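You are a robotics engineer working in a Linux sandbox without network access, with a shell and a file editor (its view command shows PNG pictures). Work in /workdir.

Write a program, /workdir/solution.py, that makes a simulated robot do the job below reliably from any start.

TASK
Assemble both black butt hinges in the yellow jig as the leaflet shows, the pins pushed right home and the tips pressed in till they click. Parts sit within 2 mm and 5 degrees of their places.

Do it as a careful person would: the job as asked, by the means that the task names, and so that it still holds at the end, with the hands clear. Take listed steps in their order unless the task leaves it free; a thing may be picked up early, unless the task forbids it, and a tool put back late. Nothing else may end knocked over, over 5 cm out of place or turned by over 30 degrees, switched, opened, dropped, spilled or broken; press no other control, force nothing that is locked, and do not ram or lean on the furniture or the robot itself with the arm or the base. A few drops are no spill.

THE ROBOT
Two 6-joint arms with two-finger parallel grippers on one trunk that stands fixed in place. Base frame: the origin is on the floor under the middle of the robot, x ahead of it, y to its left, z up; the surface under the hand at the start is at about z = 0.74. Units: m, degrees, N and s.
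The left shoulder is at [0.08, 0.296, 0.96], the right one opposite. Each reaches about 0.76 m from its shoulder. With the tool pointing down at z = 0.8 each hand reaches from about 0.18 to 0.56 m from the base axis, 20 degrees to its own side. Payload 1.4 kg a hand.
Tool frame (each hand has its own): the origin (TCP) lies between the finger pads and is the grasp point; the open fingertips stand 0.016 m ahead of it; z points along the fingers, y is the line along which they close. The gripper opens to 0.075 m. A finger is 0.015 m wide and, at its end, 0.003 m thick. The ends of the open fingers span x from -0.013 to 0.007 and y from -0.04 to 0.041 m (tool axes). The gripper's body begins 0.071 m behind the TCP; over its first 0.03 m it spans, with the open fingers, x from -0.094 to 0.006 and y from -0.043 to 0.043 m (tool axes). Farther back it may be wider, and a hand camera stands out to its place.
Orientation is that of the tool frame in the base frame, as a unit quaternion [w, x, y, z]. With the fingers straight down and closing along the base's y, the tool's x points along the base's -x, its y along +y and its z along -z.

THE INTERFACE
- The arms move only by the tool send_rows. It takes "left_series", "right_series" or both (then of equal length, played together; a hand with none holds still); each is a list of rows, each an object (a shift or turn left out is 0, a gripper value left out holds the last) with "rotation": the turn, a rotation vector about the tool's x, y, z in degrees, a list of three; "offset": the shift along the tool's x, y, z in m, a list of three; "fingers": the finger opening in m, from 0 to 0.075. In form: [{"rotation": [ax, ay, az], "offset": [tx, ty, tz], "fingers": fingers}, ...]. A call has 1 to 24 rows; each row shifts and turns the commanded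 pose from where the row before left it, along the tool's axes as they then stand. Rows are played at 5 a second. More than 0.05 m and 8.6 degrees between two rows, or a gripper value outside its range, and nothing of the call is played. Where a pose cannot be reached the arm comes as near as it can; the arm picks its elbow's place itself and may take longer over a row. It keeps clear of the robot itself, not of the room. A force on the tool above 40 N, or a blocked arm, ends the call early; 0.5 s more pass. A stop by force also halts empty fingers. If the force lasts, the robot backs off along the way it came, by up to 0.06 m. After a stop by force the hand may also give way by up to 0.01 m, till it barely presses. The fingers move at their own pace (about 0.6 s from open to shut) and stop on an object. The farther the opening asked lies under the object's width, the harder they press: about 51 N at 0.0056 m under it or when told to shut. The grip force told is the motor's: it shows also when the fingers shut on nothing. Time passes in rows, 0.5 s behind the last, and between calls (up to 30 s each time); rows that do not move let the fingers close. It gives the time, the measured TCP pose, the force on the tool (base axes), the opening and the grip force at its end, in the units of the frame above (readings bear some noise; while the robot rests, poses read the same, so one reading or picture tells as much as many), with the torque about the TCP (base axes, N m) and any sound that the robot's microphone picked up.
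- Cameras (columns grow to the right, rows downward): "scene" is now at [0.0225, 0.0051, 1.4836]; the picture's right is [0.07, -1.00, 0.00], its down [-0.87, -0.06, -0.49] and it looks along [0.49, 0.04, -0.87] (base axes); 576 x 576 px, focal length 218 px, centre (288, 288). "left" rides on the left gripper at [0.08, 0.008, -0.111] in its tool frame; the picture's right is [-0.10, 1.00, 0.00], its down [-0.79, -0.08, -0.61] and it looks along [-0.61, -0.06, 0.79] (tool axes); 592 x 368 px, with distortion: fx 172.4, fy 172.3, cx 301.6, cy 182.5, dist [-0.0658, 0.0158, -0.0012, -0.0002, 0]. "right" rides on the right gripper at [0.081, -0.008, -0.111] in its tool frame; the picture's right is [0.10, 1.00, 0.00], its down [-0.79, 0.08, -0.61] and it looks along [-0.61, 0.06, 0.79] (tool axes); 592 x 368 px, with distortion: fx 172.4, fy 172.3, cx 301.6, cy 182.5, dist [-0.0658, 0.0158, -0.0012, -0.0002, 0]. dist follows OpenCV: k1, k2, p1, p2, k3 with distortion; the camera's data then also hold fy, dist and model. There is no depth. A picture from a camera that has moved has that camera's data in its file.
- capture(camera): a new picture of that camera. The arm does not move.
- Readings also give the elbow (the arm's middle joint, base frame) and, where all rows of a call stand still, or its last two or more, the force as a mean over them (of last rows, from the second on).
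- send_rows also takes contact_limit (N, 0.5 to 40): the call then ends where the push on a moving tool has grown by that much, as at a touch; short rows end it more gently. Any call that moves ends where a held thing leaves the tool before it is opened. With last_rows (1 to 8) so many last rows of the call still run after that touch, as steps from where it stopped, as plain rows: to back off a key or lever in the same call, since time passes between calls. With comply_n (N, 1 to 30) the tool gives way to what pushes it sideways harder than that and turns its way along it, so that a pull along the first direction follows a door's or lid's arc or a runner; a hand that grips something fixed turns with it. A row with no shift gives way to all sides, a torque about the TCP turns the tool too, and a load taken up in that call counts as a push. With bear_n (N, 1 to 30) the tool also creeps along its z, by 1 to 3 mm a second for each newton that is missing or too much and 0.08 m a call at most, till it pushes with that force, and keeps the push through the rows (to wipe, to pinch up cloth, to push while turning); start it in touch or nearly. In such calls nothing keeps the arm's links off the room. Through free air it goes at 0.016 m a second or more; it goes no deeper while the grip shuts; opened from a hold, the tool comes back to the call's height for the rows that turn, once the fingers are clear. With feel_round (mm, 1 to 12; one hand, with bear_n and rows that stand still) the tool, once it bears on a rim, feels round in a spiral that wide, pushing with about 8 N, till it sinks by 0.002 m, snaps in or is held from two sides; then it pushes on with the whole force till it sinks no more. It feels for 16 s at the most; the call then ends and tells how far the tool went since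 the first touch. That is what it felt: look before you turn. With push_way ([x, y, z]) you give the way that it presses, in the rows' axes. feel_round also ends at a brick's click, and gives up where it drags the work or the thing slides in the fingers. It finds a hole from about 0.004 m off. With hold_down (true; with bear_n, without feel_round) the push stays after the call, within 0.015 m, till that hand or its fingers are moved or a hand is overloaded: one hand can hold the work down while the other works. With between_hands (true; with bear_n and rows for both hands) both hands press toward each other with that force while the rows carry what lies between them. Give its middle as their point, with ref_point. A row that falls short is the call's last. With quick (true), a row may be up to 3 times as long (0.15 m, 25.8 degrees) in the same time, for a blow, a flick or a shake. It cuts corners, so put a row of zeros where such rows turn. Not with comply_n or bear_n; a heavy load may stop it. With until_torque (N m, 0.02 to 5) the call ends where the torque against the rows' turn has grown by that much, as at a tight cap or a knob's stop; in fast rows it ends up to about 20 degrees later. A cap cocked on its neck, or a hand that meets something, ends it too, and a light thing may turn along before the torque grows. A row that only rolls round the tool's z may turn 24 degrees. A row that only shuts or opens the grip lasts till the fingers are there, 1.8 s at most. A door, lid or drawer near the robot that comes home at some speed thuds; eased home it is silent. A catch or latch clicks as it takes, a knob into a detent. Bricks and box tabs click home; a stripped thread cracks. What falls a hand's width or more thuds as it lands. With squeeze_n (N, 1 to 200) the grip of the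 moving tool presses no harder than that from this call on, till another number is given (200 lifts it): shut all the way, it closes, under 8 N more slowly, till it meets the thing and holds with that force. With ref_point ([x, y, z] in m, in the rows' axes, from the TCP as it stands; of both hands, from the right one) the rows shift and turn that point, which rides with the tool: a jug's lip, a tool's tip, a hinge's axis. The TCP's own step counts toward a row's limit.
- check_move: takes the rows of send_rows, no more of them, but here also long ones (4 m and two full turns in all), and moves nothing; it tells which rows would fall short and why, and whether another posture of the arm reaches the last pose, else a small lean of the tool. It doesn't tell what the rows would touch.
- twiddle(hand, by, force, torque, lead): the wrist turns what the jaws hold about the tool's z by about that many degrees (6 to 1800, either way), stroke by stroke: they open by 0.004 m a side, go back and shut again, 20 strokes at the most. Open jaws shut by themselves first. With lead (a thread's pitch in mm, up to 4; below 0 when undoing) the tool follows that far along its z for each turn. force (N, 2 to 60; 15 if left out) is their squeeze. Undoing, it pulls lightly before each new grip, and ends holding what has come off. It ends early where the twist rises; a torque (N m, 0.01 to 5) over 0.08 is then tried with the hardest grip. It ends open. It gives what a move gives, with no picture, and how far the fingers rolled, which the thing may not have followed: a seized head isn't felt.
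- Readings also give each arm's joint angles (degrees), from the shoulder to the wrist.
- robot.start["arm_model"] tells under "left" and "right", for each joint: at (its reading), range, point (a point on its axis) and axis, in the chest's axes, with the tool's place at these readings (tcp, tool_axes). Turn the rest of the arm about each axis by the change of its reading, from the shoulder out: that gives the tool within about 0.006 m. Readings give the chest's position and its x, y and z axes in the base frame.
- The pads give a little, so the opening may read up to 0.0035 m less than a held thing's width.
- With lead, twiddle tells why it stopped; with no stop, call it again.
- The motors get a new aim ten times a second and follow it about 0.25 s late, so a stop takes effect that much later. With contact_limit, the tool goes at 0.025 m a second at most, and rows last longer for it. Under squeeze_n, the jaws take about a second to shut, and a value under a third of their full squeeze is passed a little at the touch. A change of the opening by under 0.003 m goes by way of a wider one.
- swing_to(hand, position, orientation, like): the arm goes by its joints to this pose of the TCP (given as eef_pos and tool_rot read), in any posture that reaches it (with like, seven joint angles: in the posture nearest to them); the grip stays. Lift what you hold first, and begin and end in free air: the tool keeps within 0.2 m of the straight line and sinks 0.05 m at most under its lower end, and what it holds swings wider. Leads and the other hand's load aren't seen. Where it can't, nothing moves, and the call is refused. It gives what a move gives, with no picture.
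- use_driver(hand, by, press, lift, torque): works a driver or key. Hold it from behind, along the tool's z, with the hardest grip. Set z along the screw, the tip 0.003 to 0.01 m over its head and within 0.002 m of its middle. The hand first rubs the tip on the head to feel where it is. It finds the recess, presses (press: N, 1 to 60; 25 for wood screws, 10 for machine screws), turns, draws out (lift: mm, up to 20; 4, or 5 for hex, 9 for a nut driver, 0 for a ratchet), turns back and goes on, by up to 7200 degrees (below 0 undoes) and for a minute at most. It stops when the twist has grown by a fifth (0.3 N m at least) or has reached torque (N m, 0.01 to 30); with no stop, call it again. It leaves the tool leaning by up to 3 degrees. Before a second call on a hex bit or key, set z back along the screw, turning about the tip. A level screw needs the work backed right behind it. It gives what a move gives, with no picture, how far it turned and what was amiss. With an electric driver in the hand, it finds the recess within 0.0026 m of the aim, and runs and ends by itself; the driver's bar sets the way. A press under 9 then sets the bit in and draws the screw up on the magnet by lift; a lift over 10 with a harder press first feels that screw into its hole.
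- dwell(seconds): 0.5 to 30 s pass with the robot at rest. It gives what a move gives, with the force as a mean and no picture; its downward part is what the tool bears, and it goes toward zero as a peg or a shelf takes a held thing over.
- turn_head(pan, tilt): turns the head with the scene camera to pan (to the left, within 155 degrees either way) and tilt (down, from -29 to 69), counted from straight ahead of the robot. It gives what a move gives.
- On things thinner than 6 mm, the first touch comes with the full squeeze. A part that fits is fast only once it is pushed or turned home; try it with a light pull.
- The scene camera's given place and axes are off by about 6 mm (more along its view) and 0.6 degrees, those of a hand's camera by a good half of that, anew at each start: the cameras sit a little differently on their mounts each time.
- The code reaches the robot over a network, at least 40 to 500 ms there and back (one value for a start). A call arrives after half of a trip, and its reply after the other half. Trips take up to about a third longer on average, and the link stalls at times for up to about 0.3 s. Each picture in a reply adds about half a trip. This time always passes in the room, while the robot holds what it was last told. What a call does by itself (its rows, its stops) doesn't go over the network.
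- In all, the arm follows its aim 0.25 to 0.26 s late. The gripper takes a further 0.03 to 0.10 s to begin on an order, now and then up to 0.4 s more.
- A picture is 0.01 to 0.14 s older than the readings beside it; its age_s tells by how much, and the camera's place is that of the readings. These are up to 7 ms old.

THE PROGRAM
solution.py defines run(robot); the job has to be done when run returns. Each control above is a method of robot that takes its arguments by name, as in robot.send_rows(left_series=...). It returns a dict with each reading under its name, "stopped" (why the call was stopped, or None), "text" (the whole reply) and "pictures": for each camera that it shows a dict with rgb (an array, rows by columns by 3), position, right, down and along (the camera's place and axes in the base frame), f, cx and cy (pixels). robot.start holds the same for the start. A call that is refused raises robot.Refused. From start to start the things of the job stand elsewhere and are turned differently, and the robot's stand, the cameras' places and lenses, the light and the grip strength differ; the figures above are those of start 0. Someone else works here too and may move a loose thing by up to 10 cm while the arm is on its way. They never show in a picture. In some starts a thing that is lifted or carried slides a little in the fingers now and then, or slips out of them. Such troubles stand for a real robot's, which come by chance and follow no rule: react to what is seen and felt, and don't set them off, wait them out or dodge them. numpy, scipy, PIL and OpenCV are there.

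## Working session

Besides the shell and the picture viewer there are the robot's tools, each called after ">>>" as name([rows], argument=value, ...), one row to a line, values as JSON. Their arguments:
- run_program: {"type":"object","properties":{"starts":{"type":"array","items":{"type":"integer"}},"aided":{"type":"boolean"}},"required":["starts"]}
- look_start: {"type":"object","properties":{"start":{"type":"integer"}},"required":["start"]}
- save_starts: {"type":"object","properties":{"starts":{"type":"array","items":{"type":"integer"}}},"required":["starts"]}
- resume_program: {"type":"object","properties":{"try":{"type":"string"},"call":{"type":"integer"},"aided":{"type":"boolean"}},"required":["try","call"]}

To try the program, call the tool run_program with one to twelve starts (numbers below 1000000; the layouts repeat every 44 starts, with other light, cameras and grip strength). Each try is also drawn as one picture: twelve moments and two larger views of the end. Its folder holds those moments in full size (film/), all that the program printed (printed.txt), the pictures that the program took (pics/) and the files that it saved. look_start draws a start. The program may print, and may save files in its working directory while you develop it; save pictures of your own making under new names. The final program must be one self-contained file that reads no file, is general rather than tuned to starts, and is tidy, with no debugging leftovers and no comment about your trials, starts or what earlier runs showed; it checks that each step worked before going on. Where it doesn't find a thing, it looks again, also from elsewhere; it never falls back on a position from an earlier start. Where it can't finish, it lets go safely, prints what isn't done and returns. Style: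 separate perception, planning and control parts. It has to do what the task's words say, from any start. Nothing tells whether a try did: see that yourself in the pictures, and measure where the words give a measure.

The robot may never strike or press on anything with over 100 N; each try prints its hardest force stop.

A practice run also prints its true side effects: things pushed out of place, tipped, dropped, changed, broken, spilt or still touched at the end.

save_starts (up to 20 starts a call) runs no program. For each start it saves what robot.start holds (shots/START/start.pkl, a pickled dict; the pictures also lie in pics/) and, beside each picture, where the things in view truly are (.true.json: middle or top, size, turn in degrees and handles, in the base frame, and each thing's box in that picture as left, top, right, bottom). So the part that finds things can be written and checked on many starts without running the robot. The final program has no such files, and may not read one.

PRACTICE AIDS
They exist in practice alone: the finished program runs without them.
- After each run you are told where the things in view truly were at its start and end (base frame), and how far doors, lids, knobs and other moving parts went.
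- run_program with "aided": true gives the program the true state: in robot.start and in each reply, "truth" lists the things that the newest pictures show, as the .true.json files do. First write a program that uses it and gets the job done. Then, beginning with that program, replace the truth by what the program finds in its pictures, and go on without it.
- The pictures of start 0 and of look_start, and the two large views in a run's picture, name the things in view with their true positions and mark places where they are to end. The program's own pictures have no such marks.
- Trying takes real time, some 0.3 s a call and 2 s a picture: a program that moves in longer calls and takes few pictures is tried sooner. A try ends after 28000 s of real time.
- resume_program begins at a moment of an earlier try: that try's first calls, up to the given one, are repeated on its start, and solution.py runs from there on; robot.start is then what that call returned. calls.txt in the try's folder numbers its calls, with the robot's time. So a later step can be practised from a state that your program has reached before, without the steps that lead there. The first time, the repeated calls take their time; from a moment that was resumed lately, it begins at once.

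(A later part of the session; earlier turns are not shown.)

```bash
cd /workdir; cat src/g_job.py
```

```text
# ======================================================================================
# The job: what lies where
# ======================================================================================

ORDER = (LEAF3, LEAF2, PIN, TIP)
ATTEMPTS = 7
CLEAR_Z = TABLE_Z + 52 * MM         # nothing on the table but the leaflet stands this high
PUSHES = {PIN: 9, TIP: 15}          # N that bring a head home


class Hinge:
    """A nest of the jig, the parts that were put in, and the names of those found to sit well."""

    def __init__(self, label, place):
        self.label, self.place, self.parts, self.checked = label, place, {}, set()

    def seat(self, name):
        """Where a part belongs; all go by the three-knuckle leaf as it lies, as far as the nest's wall lets them."""
        if name == LEAF3:
            return self.place
        x, y, z = apply(inverse(self.place), self.parts[LEAF3].pose[:3, 3])
        along = {LEAF2: 0, PIN: -HINGE_HALF_LENGTH, TIP: HINGE_HALF_LENGTH}[name]
        return self.place @ pose((max(x, -0.9 * MM) if name == LEAF2 else x, y + along, z))

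    def bodies(self):
        return [*self.parts.values(), *([body_of(SHADE, self.place)] if LEAF2 in self.parts else [])]


class Bench:
    """What is known of the table, kept up to date from the pictures."""

    def __init__(self, fixtures):
        self.fixtures, self.loose = fixtures, []
        self.lost = {}              # for a kind of part, where one of them went astray
        self.taken_from = None      # where the last part was picked up
        self.hinges = [Hinge(label, fixtures[JIG].pose @ pose(nest)) for label, nest in zip(("far", "near"), NESTS)]
        self.leaflet = Body("leaflet", LEAFLET_SPACE, fixtures[JIG].pose)

    def scene(self):
        return [*self.fixtures.values(), *self.loose, *(body for hinge in self.hinges for body in hinge.bodies())]

    def obstacles(self, part):
        return [self.leaflet, *(body for body in self.scene() if body is not part)]

    def slots(self, name):
        return [self.fixtures[HOLDERS[name]].pose @ pose(np.array(slot) * MM) for slot in SLOTS[name]]

    def open_seats(self, name):
        """The poses in which a leaf may have come to lie in a nest."""
        seats = [hinge.place for hinge in self.hinges if name in LEAVES and name not in hinge.parts]
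        return seats + [tipped(seat, 19 * DEG) for seat in seats if name == LEAF2]

    def in_slot(self, part):
        return any(np.abs(part.corners() - part.at(slot).corners()).max() < 6 * MM for slot in self.slots(part.name))

    def free_slot(self, part, near):
        """A slot with no other part in it; of two, the one near a point."""
        def crowding(slot):
            centre = part.at(slot).centre()
            room = min([np.linalg.norm(centre - other.centre()) for other in self.loose if other is not part] + [0.04])
            return 0.1 * np.linalg.norm(centre - near) - room

        return min(self.slots(part.name), key=crowding)

    def give_up(self, hinge, name):
        """A part is not in its place after all, and has to be looked for."""
        self.lost[name] = hinge.parts.pop(name).centre()
        hinge.checked.discard(name)

    def look(self, arm, spot, unknowns=(), firm=False):
        """Takes a picture, and finds in it the tool's true pose, the held part's and those of the unknowns.

        The fixture nearest to the spot tells where the camera is; where that is very much in
        doubt, the others help. With firm, the hold is taken as known.
        """
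        picture, tool = arm.capture(), arm.tool
        root = np.linalg.cholesky(arm.error.predict(arm.angles, arm.travel)[1] + spread(0.7, 0.4) ** 2)
        anchor = min(self.fixtures.values(), key=lambda body: body.distances(spot[None])[0])
        held = [arm.held] if arm.held else []
        scene = [body for body in self.scene() if np.linalg.norm(body.pose[:3, 3] - tool[:3, 3]) < 0.45] + held
        hand, views = Body("hand", hand_shape(arm.gap, 1.0), tool), []
        for doubt in (1, 2, 3.5):
            moving = [copy.copy(unknown) for unknown in unknowns]
            for part in held:
                part.pose = tool @ arm.hold
                moving.append(Unknown(part, np.zeros((6, 6)), held=True) if firm else in_hand(part, tool, doubt))
            view = View(picture, Unknown(hand.at(tool), doubt * root), arm.mount, scene, moving)
            wide = doubt * np.linalg.norm(root[:3]) > 10 * MM
            agreement = view.register([body for body in self.fixtures.values() if body is anchor or wide and body in scene])
            view.fit([anchor])
            agreement = max(agreement, view.support(anchor))
            holding = view.support(arm.held) if held and not firm else 1
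            as_expected = doubt == 1 and not wide and (agreement > 0.2 or view.support(anchor, best=True) > 0.7)
            if as_expected or agreement > 0.35:
                surprise = 0.05 * doubt + 0.01 * np.sum((doubt * view.carrier.steps) ** 2)
                views.append((min(view.size(anchor) / 100, 2) * agreement + holding - surprise, view))
            if agreement > 0.55 and holding > 0.65:
                break
        if not views:
            raise Trouble(f"the {anchor.name} is not where the {arm.name} camera should see it")
        view = max(views, key=lambda pair: pair[0])[1]
        view.update()
        tool = view.carrier.body.pose
        arm.learn(tool, view.covariance)
        if held and view.support(arm.held) > 0.4:
            arm.hold = inverse(tool) @ arm.held.pose
        return view

    def survey(self, arm, name, spot):
        """Looks down on a spot, renews the list of the loose parts around it, and gives those of that kind.

        Where a part is out of its slot, a second picture from the side settles at which height it lies.
        """
        names = LEAVES if name in LEAVES else (name,)
        spot = np.array([min(spot[0], self.fixtures[JIG].pose[0, 3] + 60 * MM), spot[1], TABLE_Z + 22 * MM])
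        above = viewpoint(arm.kinematics, arm.side, spot, 0.22, wide=True)
        travel(arm, above, fingers=OPEN)
        self.loose = [part for part in self.loose if part.name not in names or not within_span(part, spot)]
        expected = [body_of(kind, place) for kind in names for place in self.slots(kind) + self.open_seats(kind)]
        paint = SHAPES[name][0].paint
        search = PartSearch(self.look(arm, spot), paint, self.leaflet)
        candidates = search.candidates(names, spot, [part for part in expected if within_span(part, spot, 80 * MM)])
        found = [part for part in search.best(candidates) if within_span(part, spot)]
        if strays := [part for part in found if not self.in_slot(part)]:
            aside = 70 * MM * unit(strays[0].pose[:3, 0] * [1, 1, 0])
            places = [shifted(above, sign * aside) for sign in (-1, 1)]
            travel(arm, easiest(arm.kinematics, [(0, place) for place in places if has_room(place, [self.leaflet])]))
            second = PartSearch(self.look(arm, spot), paint, self.leaflet)
            candidates = [(merit + 1.5 * second.merit(part, 0.6, 1), part) for merit, part in candidates]
            found = [part for part in search.best(candidates) if within_span(part, spot)]
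        self.loose += found
        return [part for part in found if part.name == name]


def raised(arm, tool, gap=0.0):
    """The pose lifted, where needed, till the fingers, opened to at least that gap, and their load clear all on the table."""
    points = apply(tool, np.concatenate([solid.corners for solid in hand_shape(max(gap, arm.gap))[:4]]))
    if arm.held:
        points = np.r_[points, arm.held.at(tool @ arm.hold).corners()]
    return shifted(tool, max(CLEAR_Z - points[:, 2].min(), 0) * Z)


def travel(arm, goal, fingers=None):
    """Goes up, then across to over the goal."""
    above = raised(arm, arm.tool, fingers or 0)
    if above[2, 3] > arm.tool[2, 3] + 4 * MM:
        arm.reach(above, within=5, step=12 * MM)
    arm.reach(raised(arm, goal, fingers or 0), within=4, fingers=fingers)


def backed(tool, distance):
    return tool @ pose(-distance * Z)


# ======================================================================================
# The job: finding, taking and putting down
# ======================================================================================

def sightings(bench, arm, name):
    """Yields loose parts of a kind, looking from one spot after another; one that went astray comes first."""
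    holder, jig = (bench.fixtures[kind].pose[:3, 3] for kind in (HOLDERS[name], JIG))
    around = np.array([(0, 0, 0), (-0.03, 0.09, 0), (-0.03, -0.09, 0), (-0.12, 0, 0), (0.08, 0, 0)])
    left = sum(name not in hinge.parts for hinge in bench.hinges)
    spots = [(spot, False) for spot in (*(holder + around), (holder + jig) / 2, jig)]
    if name in bench.lost:
        spots = [(spot, True) for spot in bench.lost[name] + around] + spots
    for spot, strays_only in spots:
        try:
            parts = bench.survey(arm, name, spot)
        except Trouble as trouble:
            print(f"{name}: {trouble}")
            continue
        if strays_only and len(parts) < left:
            parts = [part for part in parts if not bench.in_slot(part)]
        yield from sorted(parts, key=lambda part: (bench.in_slot(part), np.linalg.norm(part.centre() - jig)))


def fetch(bench, arm, name, seat):
    """Takes a part for a seat, and gives the grip and the pose in which the part is to arrive.

    A part that cannot be gripped as the seat needs is first laid in a slot of its holder.
    """
    for _ in range(3):
        for part in sightings(bench, arm, name):
            obstacles, slot = bench.obstacles(part), bench.free_slot(part, part.centre())
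            if plan := plan_transfer(arm.kinematics, [arm.side], part, seat, obstacles):
                take(bench, arm, part, plan[0])
                return plan
            if plan := plan_transfer(arm.kinematics, [arm.side, -arm.side], part, slot, obstacles):
                take(bench, arm, part, plan[0])
                put_down(bench, arm, plan[1])
                break
            print(f"{name}: no grip reaches the one at {part.centre().round(3)}")
        else:
            break
    raise Trouble(f"no {name} can be taken")


def take(bench, arm, part, grip):
    """Grips a loose part and lifts it."""
    spot = bench.lost[part.name] = bench.taken_from = part.centre()
    travel(arm, backed(part.pose @ grip, 22 * MM), fingers=STRADDLE)
    for distance, slack, within in ((22, 3.0, 2.0), (4, 1.0, 1.3), (0, 1.0, (1.5, 1.2, 0.6))):
        before = part.pose
        if bench.look(arm, spot, [lying(part, slack, slack)]).support(part) < 0.3:
            part.pose = before
            if distance:        # at the last look the fingers hide too much to be sure
                raise Trouble(f"the {part.name} is not where it was")
        arm.reach(backed(part.pose @ grip, distance * MM), within, tries=6, step=8 * MM)
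    arm.fingers(0.0)
    if not 10 * MM < arm.gap < 15 * MM:
        raise Trouble(f"the fingers did not close on the {part.name}")
    hold = inverse(arm.tool) @ part.pose
    hold[1, 3] = 0
    hold[:3, :3] = rot(np.cross(hold[:3, 1], unit(hold[:3, 1] * [1, 0, 1]))) @ hold[:3, :3]
    bench.loose.remove(part)
    del bench.lost[part.name]
    arm.held, arm.hold = part, hold
    arm.reach(raised(arm, arm.tool), within=5, step=10 * MM)
    bench.look(arm, spot)


def let_go(arm):
    """Opens the fingers and draws them back along their own length."""
    arm.held = None
    arm.fingers(STRADDLE)
    arm.reach(backed(arm.tool, 22 * MM), within=4, step=8 * MM)


def put_down(bench, arm, place):
    """Lays the held part in a slot of its holder."""
    for height in (30 * MM, 10 * MM):
        travel(arm, shifted(place, height * Z) @ inverse(arm.hold))
        bench.look(arm, place[:3, 3])
        arm.reach(shifted(place, 10 * MM * Z) @ inverse(arm.hold), step=8 * MM)
    arm.feed(place @ inverse(arm.hold), -Z, 0.5 * MM, 12 * MM, 0.4)
    arm.held.pose = place
    bench.loose.append(arm.held)
    let_go(arm)


def free_hand(bench, arm):
    """After a trouble: puts back what the hand still holds, or notes where it was lost."""
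    try:
        if arm.held and arm.gap > 1.5 * MM:
            put_down(bench, arm, bench.free_slot(arm.held, bench.taken_from))
    except Trouble as trouble:
        print(f"putting back: {trouble}")
    try:
        if arm.held:
            bench.lost[arm.held.name] = arm.held.at(arm.tool @ arm.hold).centre()
            if arm.gap > 1.5 * MM:
                arm.feed(shifted(arm.tool, (TABLE_Z - arm.tool[2, 3]) * Z), -Z, 20 * MM, 15 * MM, 0.2)
        let_go(arm)
    except Trouble as trouble:
        print(f"letting go: {trouble}")
    arm.held = None


# ======================================================================================
# The job: putting the parts in
# ======================================================================================

LEAF_OFFSETS = [(0, 0, 0), (0, 1.2, 0), (0, -1.2, 0), (-1.2, 0, 0), (1.2, 0, 0)]
BORE_OFFSETS = [(0, 0, 0), (0, 0, 0), (0, 0, -1.5), (0, 0, 1.5), (1.3, 0, 0), (-1.3, 0, 0)]


def sight(bench, arm, spot, low):
    """Finds how the held part now lies in the fingers, and the fingers before the jig.

    Low over the yellow jig the outline of a pin or tip is too faint to go by, while a pin's
    point stands out against the hinge.
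    """
    part = arm.held
    view = bench.look(arm, spot, firm=low and part.name not in LEAVES)
    if view.support(part) < 0.35 and part.name in LEAVES:
        raise Trouble(f"the {part.name} has shifted in the fingers")
    if low and part.name == PIN:
        arm.hold = inverse(view.carrier.body.pose) @ with_point_seen(view, part)


def approaches(bench, arm, arrival, way, clear, offsets, point=(0, 0, 0)):
    """Lines the held part up, clear short of its arrival, once for each offset; yields the tool's goal."""
    def tool_for(aim, short):
        return shifted(aim, -short * way) @ inverse(arm.hold)

    spot = arrival[:3, 3]
    for offset in offsets:
        aim = shifted(arrival, np.array(offset) * MM)
        travel(arm, tool_for(aim, clear + 8 * MM))
        sight(bench, arm, spot, low=False)
        arm.reach(tool_for(aim, clear + 5 * MM), within=1.5, step=6 * MM)
        sight(bench, arm, spot, low=True)
        arm.reach(tool_for(aim, clear + 1 * MM), within=1 + np.abs(way), step=4 * MM)
        for _ in range(3):
            sight(bench, arm, spot, low=True)
            before = arm.command
            arm.settle(tool_for(aim, clear), within=0.7 + 1.5 * np.abs(way), tries=8, point=apply(arm.hold, point))
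            if np.linalg.norm(twist_between(before, arm.command)[:3]) < 1.5 * MM:
                break
        yield tool_for(aim, 0)
        arm.reach(tool_for(aim, clear + 5 * MM), within=3, step=6 * MM)
    raise Trouble(f"the {arm.held.name} does not go into its place")


def lay_leaf(bench, arm, hinge, grip, arrival):
    leaf = arm.held
    clearance = hinge.place[:3, :3] @ ((-0.4, 0, 0) if leaf.name == LEAF3 else (0.4, 0.6, 0)) * MM
    for goal in approaches(bench, arm, shifted(arrival, clearance), -Z, 15 * MM, LEAF_OFFSETS):
        arm.feed(goal, -Z, 0.5 * MM, 15 * MM, 0.4)
        if arm.short(goal, -Z) > 2.5 * MM and arm.sway(goal, -Z, hinge.place[:3, 1]):
            arm.feed(goal, -Z, 0.5 * MM, 12 * MM, 0.2)
        if arm.short(goal, -Z) < 3 * MM:
            break
    leaf.pose, hinge.parts[leaf.name] = hinge.seat(leaf.name), leaf
    let_go(arm)


def insert_pin(bench, arm, hinge, grip, arrival):
    """Leads the pin halfway in, takes a new grip farther out on its head, and pushes it home."""
    pin, way = arm.held, arrival[:3, 1]
    travel(arm, shifted(arrival, -55 * MM * way) @ inverse(arm.hold))       # from here the camera sees more of the jig
    bench.look(arm, arrival[:3, 3], firm=True)
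    for goal in approaches(bench, arm, arrival, way, PIN_LENGTH + 2 * MM, BORE_OFFSETS, PIN_LENGTH * Y):
        if arm.feed(goal, way, PIN_LENGTH - 9 * MM, 13 * MM, 0.5):
            break
    try:
        slide_in(arm, goal, way, 52 * MM)
        picture = arm.capture()
        picture.pose = arm.mount
        if shank_shows(picture, arm.hold, arm.short(goal, way) + 14 * MM):
            raise Trouble("the pin has gone past the bore")
        pin.pose = shifted(arrival, -arm.short(goal, way) * way)
        goal = shifted(arrival @ grip, -3.5 * MM * way - 0.4 * MM * Z)
        grip_anew(bench, arm, hinge, inverse(arrival) @ goal)
        slide_in(arm, goal, way, 4 * MM)
        arm.press(goal, way, arm.hold[:3, 3], PUSHES[PIN])
    except Trouble:
        if arm.gap > 1.5 * MM and arm.held:
            hinge.checked -= set(LEAVES)
            arm.reach(shifted(goal, -(PIN_LENGTH + 10 * MM) * way), within=5, step=6 * MM)
        if arm.held and (arm.gap > 1.5 * MM or arm.short(goal, way) > PIN_LENGTH - 20 * MM):
            raise
    pin.pose, hinge.parts[PIN] = shifted(arrival, -max(arm.short(goal, way), 0) * way), pin
    let_go(arm)


def grip_anew(bench, arm, hinge, grip):
    """Lets the half-inserted pin settle in its bore, so that the fingers do not lever the hinge."""
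    pin, arm.held = arm.held, None
    hinge.parts[PIN] = pin
    arm.fingers(STRADDLE)
    arm.reach(pin.pose @ grip, within=2, step=5 * MM)
    bench.look(arm, pin.pose[:3, 3], [Unknown(pin, spread(np.array([0.2, 2, 0.2]), 0.05))])
    arm.reach(pin.pose @ grip, within=(0.8, 1.5, 0.8), tries=8, step=5 * MM)
    arm.fingers(0.0)
    if arm.gap < 8 * MM:
        raise Trouble("the fingers did not close on the pin")
    arm.held, arm.hold = hinge.parts.pop(PIN), inverse(grip)


def slide_in(arm, goal, way, till):
    """Feeds the pin through the knuckles, easing it a little each time that it binds."""
    for nudge in ((0, 0, 0), (0, 0, -3), (3, 0, 3), (-6, 0, 0), (3, 0, 3), (0, 0, -3)):
        if any(nudge):
            arm.play([shifted(arm.command, np.array(nudge) * MM - 20 * MM * way)], step=5 * MM)
        if arm.feed(goal, way, till, 20 * MM, 0.4) or arm.short(goal, way) < till + 4 * MM:
            return
    raise Trouble("the pin jams in the knuckles")


def insert_tip(bench, arm, hinge, grip, arrival):
    """Presses the tip in till it clicks, or till it holds against a light pull."""
    tip, way, clicks = arm.held, -arrival[:3, 1], arm.clicks
    for goal in approaches(bench, arm, arrival, way, STEM_LENGTH + 3 * MM, BORE_OFFSETS[:4], -STEM_LENGTH * Y):
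        arm.feed(goal, way, 2 * MM, 9 * MM, 0.5)
        arm.press(goal, way, arm.hold[:3, 3], PUSHES[TIP])
        if arm.clicks > clicks or not arm.feed(shifted(goal, -8 * MM * way), -way, 0, 21 * MM, 0.3):
            break
    tip.pose, hinge.parts[TIP] = arrival, tip
    let_go(arm)


def push_home(bench, arm, hinge, name):
    """Sees whether a pin or tip is home, and while it is not, pushes it with the edges of the nearly shut fingers."""
    part, limit = hinge.parts[name], {PIN: 0.7 * MM, TIP: 0.2 * MM}[name]
    for push in range(4):
        if part.name == TIP or standing_out(hinge, name) < 10 * MM:
            if measure_head(bench, arm, hinge, name) < limit + push * 0.3 * MM:
                return
        if push == 3:
            raise Trouble(f"the {name} stays short of home")
        seat, out = hinge.seat(name), standing_out(hinge, name)
        way = -arm.side * seat[:3, 1]
        goal, touch = plan_push(arm.kinematics, arm.side, seat)
        travel(arm, shifted(goal, -(out + 9 * MM) * way), fingers=3 * MM)
        bench.look(arm, seat[:3, 3])
        arm.reach(shifted(goal, -(out + 8 * MM) * way), within=(1, 2, 1.5), step=8 * MM)
        arm.feed(goal, way, -3 * MM, 9 * MM + out / 4, 0.6)
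        met = arm.press(goal, way, touch, PUSHES[name], rock=3 * MM if push or name == TIP else 0)
        arm.reach(shifted(goal, -(out + 7 * MM) * way), within=4, step=8 * MM)
        part.pose = seat
        if not met:
            bench.give_up(hinge, name)
            raise Trouble(f"the {name} is no longer in the hinge")


def standing_out(hinge, name):
    """How far a pin or tip is thought to stand out from its seat."""
    return np.linalg.norm(hinge.parts[name].pose[:3, 3] - hinge.seat(name)[:3, 3])


# ======================================================================================
# The job: the checks
# ======================================================================================

def check_leaves(bench, arm, hinge):
    """Sees by their screw holes whether the leaves lie flat in the nest, from a second place if they do not seem to."""
    doubtful = [hinge.parts[name] for name in LEAVES if name in hinge.parts]
    for distance, shift in ((0.16, 20 * MM), (0.14, 0)):
        travel(arm, viewpoint(arm.kinematics, arm.side, apply(hinge.place, shift * Y), distance), fingers=OPEN)
        picture = bench.look(arm, hinge.place[:3, 3]).picture
        for leaf in list(doubtful):
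            offsets = hole_offsets(picture, leaf.at(hinge.place))
            near = np.all(np.abs(offsets[:, :2]) < np.array([2.8, 1.7]) * MM, axis=1)
            if near[:2].any() and near.sum() > 1:
                leaf.pose = hinge.place @ pose(np.median(offsets[near], axis=0))
                doubtful.remove(leaf)
                hinge.checked.add(leaf.name)
        if not doubtful:
            return
    for leaf in doubtful:
        bench.give_up(hinge, leaf.name)
    raise Trouble(f"the {doubtful[0].name} does not lie flat in its nest")


def measure_head(bench, arm, hinge, name):
    """How far the head of a pin or tip stands out from the end of its nest."""
    outward = arm.side * hinge.place[:3, 1]
    end = shifted(hinge.seat(name), -((hinge.parts[LEAF3].pose - hinge.place)[:3, 3] @ outward) * outward)
    travel(arm, viewpoint(arm.kinematics, arm.side, end[:3, 3] + 10 * MM * outward, 0.13), fingers=OPEN)
    gap = head_gap(bench.look(arm, end[:3, 3]).picture, end[:3, 3], outward)
    if gap < -3 * MM:
        raise Trouble("the hinge has moved in its nest")
    hinge.parts[name].pose = shifted(hinge.seat(name), max(gap, 0) * outward)
    return gap


# ======================================================================================
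# The job: the order of the steps
# ======================================================================================

class Hands:
    """The left hand serves the leaves and tips, the right the pins; only one is at the jig at a time."""

    def __init__(self, bench, left, right):
        self.bench, self.left, self.right, self.busy = bench, left, right, None

    def for_part(self, name):
        arm = self.right if name == PIN else self.left
        if self.busy is not arm:
            self.stand_by()
        self.busy = arm
        return arm

    def stand_by(self):
        if self.busy:
            rack = self.bench.fixtures[PIN_RACK if self.busy is self.right else TIP_RACK]
            travel(self.busy, viewpoint(self.busy.kinematics, self.busy.side, rack.pose[:3, 3], 0.26, wide=True), fingers=OPEN)
        self.busy = None


def do_step(bench, arm, hinge, name):
    if name not in hinge.parts:
        grip, arrival = fetch(bench, arm, name, hinge.seat(name))
        {PIN: insert_pin, TIP: insert_tip}.get(name, lay_leaf)(bench, arm, hinge, grip, arrival)
    if name in LEAVES:
        check_leaves(bench, arm, hinge)
    else:
        push_home(bench, arm, hinge, name)
        hinge.checked.add(name)


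def assemble(bench, hands, hinge):
    """Does the hinge's open steps in the leaflet's order, each till its check passes."""
    failures = dict.fromkeys(ORDER, 0)
    while name := next((name for name in ORDER if name not in hinge.checked), None):
        if failures[name] == ATTEMPTS:
            return
        try:
            do_step(bench, hands.for_part(name), hinge, name)
        except Trouble as trouble:
            print(f"{hinge.label} hinge, {name}: {trouble}")
            failures[name] += 1
            free_hand(bench, hands.busy)
            hands.busy.error.distrust()


def inspect(bench, hands):
    """Does the checks of the heads again, since later steps may have jarred them; the pins, which sit looser, come last."""
    for name, hinge in itertools.product((TIP, PIN), bench.hinges):
        if name in hinge.checked:
            hinge.checked.remove(name)
            assemble(bench, hands, hinge)


def get_ready(robot, arm):
    """Moves an arm out of the head's view, and calibrates its camera."""
    shots = [(Picture(robot.start["pictures"][arm.name]), arm.gap)]
    for place in ((0.27, 0.4, 0.97), (0.33, 0.44, 0.92), (0.24, 0.42, 1.0)):
        try:
            arm.swing(pose(np.multiply(place, (1, arm.side, 1)), DOWN))
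            shots.append((arm.capture(), arm.gap))
            arm.mount = calibrate(inverse(arm.reading) @ shots[-1][0].pose, shots)
            return
        except Trouble as trouble:
            print(trouble)
    raise Trouble(f"the {arm.name} arm could not be made ready")


def find_bench(robot):
    for turn in (None, (0, 55), (-15, 62), (15, 62), (0, 67)):
        if turn:
            robot.turn_head(pan=turn[0], tilt=turn[1])
        try:
            return Bench(find_fixtures(Picture(robot.capture(camera="scene")["pictures"]["scene"])))
        except Trouble as trouble:
            print(trouble)
    raise Trouble("the jig and the holders were not found")


def finish(bench, hands):
    for hinge in bench.hinges:
        assemble(bench, hands, hinge)
    inspect(bench, hands)
    undone = [f"{name} of the {hinge.label} hinge" for hinge in bench.hinges for name in ORDER if name not in hinge.checked]
    print("Not done: " + ", ".join(undone) if undone else "Both hinges are assembled.")
    hands.stand_by()


def run(robot):
    try:
        arms = [Arm(robot, name) for name in ("left", "right")]
        for arm in arms:
            get_ready(robot, arm)
        bench = find_bench(robot)
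        finish(bench, Hands(bench, *arms))
    except (Trouble, robot.Refused) as trouble:
        print(f"Stopped: {trouble}")
```

```bash
cd /workdir; cat src/a_base.py src/d_fit.py
```

```text
"""Assembles two butt hinges in their jig: for each nest two leaves, then the pin, then the tip.

The parts of this file, in order:
  geometry    rigid motions, and the shapes of the jig, the holders, the parts and the hand
  perception  the shapes are searched for in the pictures, and their edges fitted to them
  planning    the arm's kinematics and errors, and the choice of grips and viewpoints
  control     the moves of one arm
  the job     the steps of the leaflet, each with its check
"""
import copy
import itertools

import cv2
import numpy as np
from scipy.linalg import eigvalsh
from scipy.ndimage import binary_dilation, gaussian_filter1d, zoom
from scipy.optimize import linprog
from scipy.spatial import ConvexHull
from scipy.spatial.transform import Rotation

MM = 0.001
DEG = np.pi / 180
X, Y, Z = np.eye(3)


class Trouble(Exception):
    """A step did not go as planned."""


class Blocked(Trouble):
    """The arm stopped because it could not follow its command."""


# ======================================================================================
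# Geometry: rigid motions (4 x 4 matrices; a twist is a shift followed by a rotation vector)
# ======================================================================================

def unit(v):
    v = np.asarray(v, float)
    return v / np.maximum(np.linalg.norm(v, axis=-1, keepdims=True), 1e-12)


def rot(vector):
    return cv2.Rodrigues(np.asarray(vector, float))[0]


def rot_vector(matrix):
    return Rotation.from_matrix(matrix).as_rotvec()


def pose(position=(0, 0, 0), axes=None):
    out = np.eye(4)
    out[:3, 3] = position
    if axes is not None:
        out[:3, :3] = axes
    return out


def inverse(a):
    return pose(-a[:3, :3].T @ a[:3, 3], a[:3, :3].T)


def apply(a, points):
    return np.asarray(points, float) @ a[:3, :3].T + a[:3, 3]


def shifted(a, shift):
    return pose(a[:3, 3] + shift, a[:3, :3])


def twisted(a, twist):
    """The pose shifted, and turned about its own origin, along the outer axes."""
    return pose(a[:3, 3] + twist[:3], rot(twist[3:]) @ a[:3, :3])


def turned_about(a, point, vector):
    return pose(point, rot(vector)) @ shifted(a, -np.asarray(point))


def twist_between(a, b):
    return np.r_[b[:3, 3] - a[:3, 3], rot_vector(b[:3, :3] @ a[:3, :3].T)]


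def heading(a):
    return np.arctan2(a[1, 0], a[0, 0])


def spread(shifts, turns, axes=np.eye(3)):
    """Root of a twist's covariance, from its deviations in mm and degrees along the given axes."""
    return np.kron(np.eye(2), axes) * np.r_[np.ones(3) * shifts * MM, np.ones(3) * turns * DEG]


# ======================================================================================
# Perception: fitting the camera's pose and the parts' poses to a picture
# ======================================================================================

class Unknown:
    """A body whose pose a fit may change, by a twist about a pivot with a known spread."""

    def __init__(self, body, root, pivot=None, held=False):
        self.body, self.root, self.held = body, root, held
        self.mean = body.pose
        self.pivot = body.pose[:3, 3] if pivot is None else pivot
        self.steps = np.zeros(6)

    def motion(self):
        twist = self.root @ self.steps
        return shifted(turned_about(pose(), self.pivot, twist[3:]), twist[:3])


def lying(body, shift=1.5, turn=1.5):
    """A thing at rest that may have moved by about so many mm and degrees; a tilted one may also sink or rock."""
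    if body.pose[2, 2] > np.cos(1 * DEG):
        return Unknown(body, spread(np.array([shift, shift, 0.05]), np.array([0.03, 0.03, turn])))
    return Unknown(body, spread(np.array([shift, shift, 0.6 * shift]),
                                np.array([turn, turn if body.name in LEAVES else 0.01, turn]), body.pose[:3, :3]),
                   body.centre())


def in_hand(part, tool, doubt):
    """A held part may have slid and swivelled between the pads.

    A pin or tip seldom slides, and the camera, which looks along it, could not tell a slide along its axis.
    """
    across, along = tool[:3, 1], part.pose[:3, 1]
    axes = np.column_stack([across, along, np.cross(across, along)])
    pivot = part.pose[:3, 3] + along * ((apply(tool, (0, 0, 12 * MM)) - part.pose[:3, 3]) @ along)
    shifts = (0.3, 1.2 * doubt, 1.2 * doubt) if part.name in LEAVES else (0.3, 0.1, 3 if doubt > 2 else 0.2)
    turns = {PIN: (0.3, 0.01, 0.5), TIP: (1.0, 0.01, 0.5)}.get(part.name, (2.0 * doubt, 2.0 * doubt, 0.5))
    return Unknown(part, spread(np.array(shifts), np.array(turns), axes), pivot, held=True)


class View:
    """One picture, with the hand (or head) that took it."""

    def __init__(self, picture, carrier, mount, scene, unknowns):
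        self.picture, self.carrier, self.mount = picture, carrier, mount
        self.scene = scene + [carrier.body]
        self.unknowns, self.outlines = unknowns, {}
        self.covariance = carrier.root @ carrier.root.T
        self.update()

    def update(self):
        carried = self.carrier.motion()
        self.carrier.body.pose = carried @ self.carrier.mean
        self.picture.pose = self.carrier.body.pose @ self.mount
        for unknown in self.unknowns:
            unknown.body.pose = (carried if unknown.held else pose()) @ unknown.motion() @ unknown.mean

    def slopes(self, outline, unknown):
        """Pixels that the outline moves across itself for each step of an unknown."""
        pivot = apply(unknown.body.pose @ inverse(unknown.mean), unknown.pivot)
        slopes = outline.gradient(self.picture, pivot) @ unknown.root
        return -slopes if unknown is self.carrier else slopes

    def search(self, unknown, bodies):
        """Tries many poses of an unknown, so that the fit begins at the right edges."""
        outlines = [Outline(self.picture, body, self.scene, 4.0) for body in bodies]
        outlines = [outline for outline in outlines if len(outline.points)]
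        if not outlines:
            return
        slopes = np.concatenate([self.slopes(outline, unknown) for outline in outlines])
        blur = np.percentile(np.linalg.norm(slopes, axis=1), 80)
        if blur < 0.8:
            return
        reach = int(min(4 * blur + 2, 45))
        response = np.concatenate([np.clip(outline.response(self.picture, reach)[1], 0, 0.5) * outline.weight[:, None]
                                   for outline in outlines]).astype(np.float32)
        random = np.random.default_rng(len(slopes))
        mean, scatter = np.zeros(6), 1.5 * np.eye(6)
        for width in np.geomspace(np.clip(0.6 * blur, 1.2, 6), 1.2, 5):
            smooth = np.pad(cv2.GaussianBlur(response, (0, 0), sigmaX=width, sigmaY=0.01), ((0, 0), (1, 1)))
            trials = random.multivariate_normal(mean, scatter, 1500)
            cells = np.clip((2 * (trials @ slopes.T + reach) + 1.5).astype(int), 0, smooth.shape[1] - 1)
            scores = (smooth[np.arange(len(slopes)), cells].sum(axis=1)
                      - 0.1 * np.sum((trials + unknown.steps) ** 2, axis=1))
            best = trials[np.argsort(-scores)[:50]]
            mean, scatter = best.mean(axis=0), 1.5 * np.cov(best.T)
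        unknown.steps = unknown.steps + best[0]
        self.update()

    def refine(self, bodies, reaches):
        """Least squares on the edges of the bodies, for the camera and all unknowns together."""
        unknowns = [self.carrier] + self.unknowns
        for reach in reaches:
            self.outlines = {body: Outline(self.picture, body, self.scene) for body in bodies}
            for outline in self.outlines.values():
                outline.match(self.picture, reach)
            for _ in range(3):
                normal = np.eye(6 * len(unknowns))
                pull = -np.concatenate([unknown.steps for unknown in unknowns])
                for body, outline in self.outlines.items():
                    own = [unknown for unknown in unknowns if unknown.body is body]
                    moving = own if own and own[0].held else own + [self.carrier]
                    rows = np.hstack([self.slopes(outline, unknown) if unknown in moving
                                      else np.zeros((len(outline.points), 6)) for unknown in unknowns])
                    misses = outline.misses(self.picture)
                    weighted = outline.weighted(rows, outline.weight * outline.clear / ((0.3 * reach) ** 2 + misses ** 2))
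                    normal += rows.T @ weighted
                    pull += misses @ weighted
                for unknown, step in zip(unknowns, np.linalg.solve(normal, pull).reshape(-1, 6)):
                    unknown.steps = unknown.steps + step
                self.update()
            self.covariance = self.carrier.root @ np.linalg.inv(normal)[:6, :6] @ self.carrier.root.T

    def register(self, bodies):
        """Finds the camera's pose from bodies whose poses are known; tells how well the picture agrees."""
        self.search(self.carrier, bodies)
        self.refine(bodies, (4, 3, 2))
        sizes = [self.size(body) for body in bodies]
        return np.average([self.support(body) for body in bodies], weights=sizes) if sum(sizes) > 20 else 1

    def fit(self, anchors=()):
        """Finds the unknowns, and refines the camera's pose on the anchors."""
        for unknown in self.unknowns:
            self.search(unknown, [unknown.body])
        self.refine([*anchors, *(unknown.body for unknown in self.unknowns)], (3, 2, 2))
        return self

    def with_part(self, body, shift, turn):
        """The view, its camera taken as known, with one more body fitted into it."""
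        steady = Unknown(self.carrier.body, np.zeros((6, 6)))
        return View(self.picture, steady, self.mount, self.scene[:-1] + [body], [lying(body, shift, turn)]).fit()

    def support(self, body, best=False):
        """The share of the body's outline that the picture confirms, in its worst direction or its best."""
        return self.outlines[body].confirmed(self.picture)[int(best)]

    def size(self, body):
        """How much of the body's outline the picture should show."""
        return self.outlines[body].weight.sum()


def colours_along(picture, points, across):
    """The colours of a narrow strip around each point."""
    return sample(picture.rgb, picture.project(points[:, None] + np.linspace(-2, 2, 9)[:, None] * MM * across))


def with_point_seen(view, pin):
    """A held pin's pose, swivelled about its head till its point lies where the brass ends in the picture."""
    picture, hand = view.picture, view.carrier.body
    head, across = apply(pin.pose, -HEAD_LENGTH / 2 * Y), hand.pose[:3, 1] * np.sign(hand.pose[:3, 1] @ pin.pose[:3, 0])
    poses = [turned_about(pin.pose, head, angle * across) for angle in np.arange(-8, 12.1, 0.25) * DEG]
    rims = np.array([apply(place, PIN_LENGTH * Y) + 1.5 * MM * place[:3, 2] for place in poses])
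    brass = colours_along(picture, rims, across).mean(axis=1) @ (1, 0, -0.72)
    end = np.argmin(gaussian_filter1d(brass, 3, order=1, mode="nearest"))
    hidden = cast(picture.pose[:3, 3], unit(rims - picture.pose[:3, 3]), [Body("hand", hand.shape[4:], hand.pose)])[1] == HIDDEN
    return pin.pose if hidden[:end + 3].any() else poses[end]


def shank_shows(picture, pin, start):
    """Whether a held pin's shank is to be seen from so far behind its shoulder on; poses are in the tool frame."""
    points = apply(pin, np.linspace(start, PIN_LENGTH - 3 * MM, 20)[:, None] * Y)
    return np.median(appearance(colours_along(picture, points, Y))[..., 1].mean(axis=1)) > 0.09


def hole_offsets(picture, leaf):
    """How far from their places the jig's yellow shows through a leaf's screw holes; infinite where it does not."""
    steps = np.arange(-4.5, 4.6, 0.25) * MM
    patch = np.stack(np.broadcast_arrays(steps[:, None], steps, 0), -1)
    offsets = []
    for hole in SCREW_HOLES[leaf.name]:
        yellow = sample(picture.rgb, picture.project(apply(leaf.pose, hole + patch))) @ YELLOWNESS
        yellow = cv2.GaussianBlur(yellow - np.median(yellow), (0, 0), 2)
        peak = yellow.max()
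        offsets.append(patch[yellow > 0.5 * peak].mean(axis=0) if peak > 3 + 3 * np.median(np.abs(yellow))
                       else np.full(3, np.inf))
    return np.array(offsets)


def head_gap(picture, seat, outward):
    """How far from its seat a head begins: there the hinge's top turns from black to brass."""
    toward = unit(np.cross(np.cross(outward, picture.pose[:3, 3] - seat), outward))
    ring = np.array([rot(angle * outward) @ toward for angle in np.linspace(-40, 40, 11) * DEG]) * KNUCKLE_RADIUS
    along = np.arange(-30, 25, 0.25) * MM
    colours = sample(picture.rgb, picture.project(seat + along[:, None, None] * outward + ring)).mean(axis=1)
    warm = np.convolve(appearance(colours)[:, 1] > 0.3, np.ones(20), "valid")[10:] == 20
    if not warm.any():
        raise Trouble("the hinge's end is not to be seen")
    around = slice(np.argmax(warm), np.argmax(warm) + 21)
    yellow = np.maximum.accumulate(colours[around] @ YELLOWNESS)
    return np.interp((yellow[0] + yellow[-1]) / 2, yellow, along[around])


def calibrate(mount, shots):
    """Where a camera truly sits on its hand, from the fingers' outline in (picture, gap) pairs."""
    shares = np.concatenate([k + (np.arange(count) + 0.5) / count for k, count in enumerate((16, 3, 2, 8, 12))])

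    def outline(gap, ahead=0.0):
        one = np.stack([np.interp(shares + ahead, np.arange(6), column) for column in FINGER_OUTLINE.T], 1)
        return np.r_[one + gap / 2 * Y, (one + gap / 2 * Y) * [1, -1, 1]]

    shifts = np.array(list(itertools.product(np.arange(-12, 12.1, 1.2), repeat=3))) * MM
    scores = -0.05 * np.sum((shifts / (4 * MM)) ** 2, axis=1)
    for picture, gap in shots:
        picture.pose = mount
        light = np.log(picture.rgb + 10)
        edges = np.linalg.norm(np.dstack([cv2.Sobel(light, -1, *way) / 8 for way in ((1, 0), (0, 1))]), axis=2)
        edges = cv2.GaussianBlur(np.minimum(edges, 0.1), (0, 0), 0.8)
        scores = scores + sample(edges, picture.project(outline(gap) - shifts[:, None])).sum(axis=1)

    root = spread(3.5, 0.35)
    steps = np.linalg.solve(root, np.r_[shifts[np.argmax(scores)], 0, 0, 0])
    confirmed = []
    for reach in (3, 2, 2, 1.5, 1.5):
        normal, pull, confirmed = np.eye(6), -steps, []
        for picture, gap in shots:
            picture.pose = twisted(mount, root @ steps)
            points = outline(gap)
            pixels = picture.project(points)
            across = unit(picture.project(outline(gap, 0.01)) - pixels)[:, ::-1] * [1, -1]
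            offsets = np.arange(-reach - 0.75, reach + 0.8, 0.25)
            light = np.log(np.maximum(profiles(picture.rgb, pixels, across, offsets), 0) + 10)
            contrast, offsets = np.linalg.norm(light[:, 6:] - light[:, :-6], axis=2), offsets[3:-3]
            best = np.argmax(np.minimum(contrast, 0.3 + 0.05 * contrast) * np.exp(-0.5 * (offsets / reach) ** 2), axis=1)
            misses = offsets[best] + edge_offsets(picture.rgb, pixels + across * offsets[best, None], across)
            clear = np.clip((contrast[np.arange(len(best)), best] - 0.08) / 0.2, 0, 1)
            rows = -edge_slopes(picture, points, across, picture.pose[:3, 3]) @ root
            weights = clear / ((0.25 * reach) ** 2 + misses ** 2)
            normal += rows.T @ (rows * weights[:, None])
            pull = pull + rows.T @ (weights * misses)
            confirmed.append(clear * (np.abs(misses) < 0.6))
        steps = steps + np.linalg.solve(normal, pull)
    if np.max(confirmed, axis=0).mean() < 0.6:
        raise Trouble("a hand camera does not show its fingers clearly")
    return twisted(mount, root @ steps)


# ======================================================================================
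# Perception: searching a picture for a kind of thing
# ======================================================================================

SEARCH_SPAN = 0.17      # loose parts are looked for this far around a spot


def ramp(value, low, high):
    return np.clip((value - low) / (high - low), 0, 1)


def evidence(picture, paint, bare=False):
    """For each pixel, how much it looks like the paint; on the bare table a little warmth is enough for brass."""
    light, warmth = picture.look[..., 0], picture.look[..., 1]
    if paint == WOOD:
        return ramp(warmth, 0.05, 0.15) * ramp(warmth, 0.6, 0.5)
    if paint == BLACK:
        around = cv2.morphologyEx(cv2.medianBlur(light, 5), cv2.MORPH_CLOSE, np.ones((91, 91), np.uint8))
        return ramp(around - light, 0.03, 0.1) * ramp(warmth, 0.2, 0.08)
    gleam = ramp(light - cv2.blur(light, (25, 25)), 0.05, 0.1) * ramp(warmth, 0.1, 0.2) if paint == BRASS else 0
    return np.maximum(ramp(warmth + 0.22 * bare, 0.42, 0.55), gleam)


def top_view(shape, turn, cell, size):
    image = np.zeros((size, size), np.uint8)
    for solid in shape:
        corners = (solid.corners @ rot(turn * Z).T)[:, :2] / cell + size // 2
        cv2.fillConvexPoly(image, cv2.convexHull(np.round(16 * corners[:, ::-1]).astype(np.int32)), 255, cv2.LINE_AA, 4)
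    return image.astype(np.float32) / 255


def likely_places(picture, field, shape, level, middle, span, turns, cell, count, rounds=1):
    """Poses at which the shape, seen from above, covers the most evidence and has the least around it.

    Each round gives up to count poses, and leaves the next one only the evidence that its best does not explain.
    """
    steps = np.arange(-span, span, cell)
    grid = np.stack(np.broadcast_arrays(middle[0] + steps[:, None], middle[1] + steps, level), -1)
    pixels = picture.project(grid)
    flat = sample(field.astype(np.float32), pixels) * picture.shows(pixels, 0)
    extent = np.abs(np.concatenate([solid.corners for solid in shape])[:, :2]).max(axis=0)
    size = 2 * int(np.linalg.norm(extent) / cell) + 11
    kernels, places = [], []
    for turn in turns:
        inside = top_view(shape, turn, cell, size)
        ring = cv2.dilate(inside, np.ones((7, 7), np.uint8)) - inside
        kernels.append(inside / inside.sum() - 0.7 * ring / ring.sum())
    for _ in range(rounds):
        scores = [cv2.filter2D(flat, -1, kernel, borderType=cv2.BORDER_CONSTANT) for kernel in kernels]
        scores, best_turn = np.max(scores, axis=0), np.argmax(scores, axis=0)
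        for rank in range(count):
            at = np.unravel_index(np.argmax(scores), scores.shape)
            if scores[at] < 0.15:
                break
            places.append(pose(grid[at], rot(turns[best_turn[at]] * Z)))
            scores[np.linalg.norm(grid - grid[at], axis=-1) < 6 * cell] = 0
            if rank == 0:
                flat[Body("guess", shape, places[-1]).distances(grid.reshape(-1, 3)).reshape(flat.shape) < 3 * cell] = 0
    return places


def find_fixtures(picture):
    """The jig and the three holders, from a picture of the head camera."""
    fixtures = {}
    head = Unknown(Body("head", [], picture.pose), np.zeros((6, 6)))
    rows, columns = np.indices(picture.rgb.shape[:2])
    ground = picture.on_level(np.c_[columns.ravel(), rows.ravel()], TABLE_Z + 7 * MM)
    free = np.ones(rows.shape, bool)
    for name, paint in ((JIG, YELLOW), (TRAY, WOOD), (PIN_RACK, WOOD), (TIP_RACK, WOOD)):
        found = []
        for place in likely_places(picture, evidence(picture, paint) * free, SHAPES[name][:1], TABLE_Z + 10 * MM,
                                   (0.4, 0.0), 0.7, np.arange(-30, 31, 5) * DEG, 4 * MM, 5):
            body = body_of(name, shifted(place, -10 * MM * Z))
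            view = View(picture, head, pose(), [*fixtures.values(), body], [lying(body, 6, 3)]).fit()
            apart = all(other.distances(body.corners()).min() > 10 * MM for other in fixtures.values())
            if apart and view.support(body) > 0.33:
                found.append((view.support(body) * view.size(body), body))
        if not found:
            raise Trouble(f"the {name} is not to be seen")
        body = fixtures[name] = max(found, key=lambda pair: pair[0])[1]
        for known in (body, Body("leaflet", LEAFLET_SPACE, fixtures[JIG].pose)):
            free &= (known.distances(ground) > 25 * MM).reshape(free.shape)
    return fixtures


def resting_choices(picture, guess, scene):
    """The ways in which a part can rest so that the picture shows it where the guess lies."""
    seen, choices = picture.project(guess.centre()), []
    for level in TABLE_Z + np.array([22, 5, 13, 30, 38]) * MM:
        body = rested(guess.name, shifted(guess.pose, picture.on_level(seen, level)[0] - guess.centre()), scene)
        if abs(body.centre()[2] - level) < 6 * MM:
            body.pose = shifted(body.pose, picture.on_level(seen, body.centre()[2])[0] - body.centre())
            if all(np.abs(body.corners() - other.corners()).max() > 3 * MM for other in choices):
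                choices.append(body)
    return choices


def within_span(part, spot, margin=0.0):
    return np.abs(part.centre() - spot).max() < SEARCH_SPAN + margin


class PartSearch:
    """Looks for loose parts of one paint in a view whose camera is registered."""

    def __init__(self, view, paint, leaflet):
        self.view, self.picture, self.scene = view, view.picture, view.scene[:-1]
        rows, columns = np.mgrid[1:self.picture.size[1]:3, 1:self.picture.size[0]:3]
        rays = self.picture.rays(np.c_[columns.ravel(), rows.ravel()])
        paints = cast(self.picture.pose[:3, 3], rays, view.scene + [leaflet])[1]
        paints = cv2.resize(paints.reshape(rows.shape).astype(np.uint8), tuple(self.picture.size),
                            interpolation=cv2.INTER_NEAREST)
        alike = np.isin(paints, (HIDDEN, BLACK) if paint == BLACK else (HIDDEN, YELLOW, BRASS))
        self.open = ~binary_dilation(alike, np.ones((3, 3)))
        bare = ~binary_dilation(paints != TABLE, np.ones((9, 9)))
        self.field = evidence(self.picture, paint, bare) * self.open

    def silhouette(self, body, pieces=None):
        mask = np.zeros(self.field.shape, np.uint8)
        for solid in body.shape[:pieces]:
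            pixels = self.picture.project(apply(body.pose, solid.corners))
            cv2.fillConvexPoly(mask, cv2.convexHull(np.round(16 * pixels).astype(np.int32)), 1, cv2.LINE_8, 4)
        return mask > 0

    def merit(self, body, shift, turn):
        """Fits a part into the view; tells how much its edges and its area speak for it, or against it."""
        trial = self.view.with_part(body, shift, turn * (3 if body.name == TIP else 1))
        area, head = self.silhouette(body) & self.open, self.silhouette(body, 1)
        if body.name == PIN and self.field[head].sum() <= 0.3 * head.sum():
            return -1       # without its head, a pin could lie either way round
        edges = trial.outlines[body].confirmed(self.picture) @ (0.7, 0.3)
        return (trial.size(body) * (edges + self.field[area].sum() / max(area.sum(), 1) - 1.05)
                - 0.5 * np.sum(trial.unknowns[0].steps ** 2))

    def candidates(self, names, middle, expected):
        """The (merit, part) pairs that may explain the picture; the expected parts are favoured."""
        trials = [(body.at(body.pose), slack) for body in expected for slack in (0.4, 2)]
        found = [(1.5 * self.merit(body, slack, 0.75 * slack), body) for body, slack in trials]
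        for name in names:
            for place in likely_places(self.picture, self.field, SHAPES[name], TABLE_Z + 16 * MM, middle,
                                       SEARCH_SPAN + 70 * MM, np.arange(0, 360, 6) * DEG, 2 * MM, 3, rounds=4):
                for body in resting_choices(self.picture, body_of(name, place), self.scene):
                    found.append((self.merit(body, 3.5, 4), body))
                    body = rested(name, body.pose, self.scene)
                    found.append((self.merit(body, 1.5, 2), body))
        return [(merit, body) for merit, body in found if merit > 0]

    def best(self, candidates):
        """The best of the candidates, without those that would cover the same pixels."""
        parts, taken = [], np.zeros(self.field.shape, bool)
        for merit, body in sorted(candidates, key=lambda pair: -pair[0]):
            area = self.silhouette(body)
            if merit > (12 if body.name in LEAVES else 1) and taken[area].mean() < 0.25:
                parts.append(body)
                taken |= area
        return parts
```

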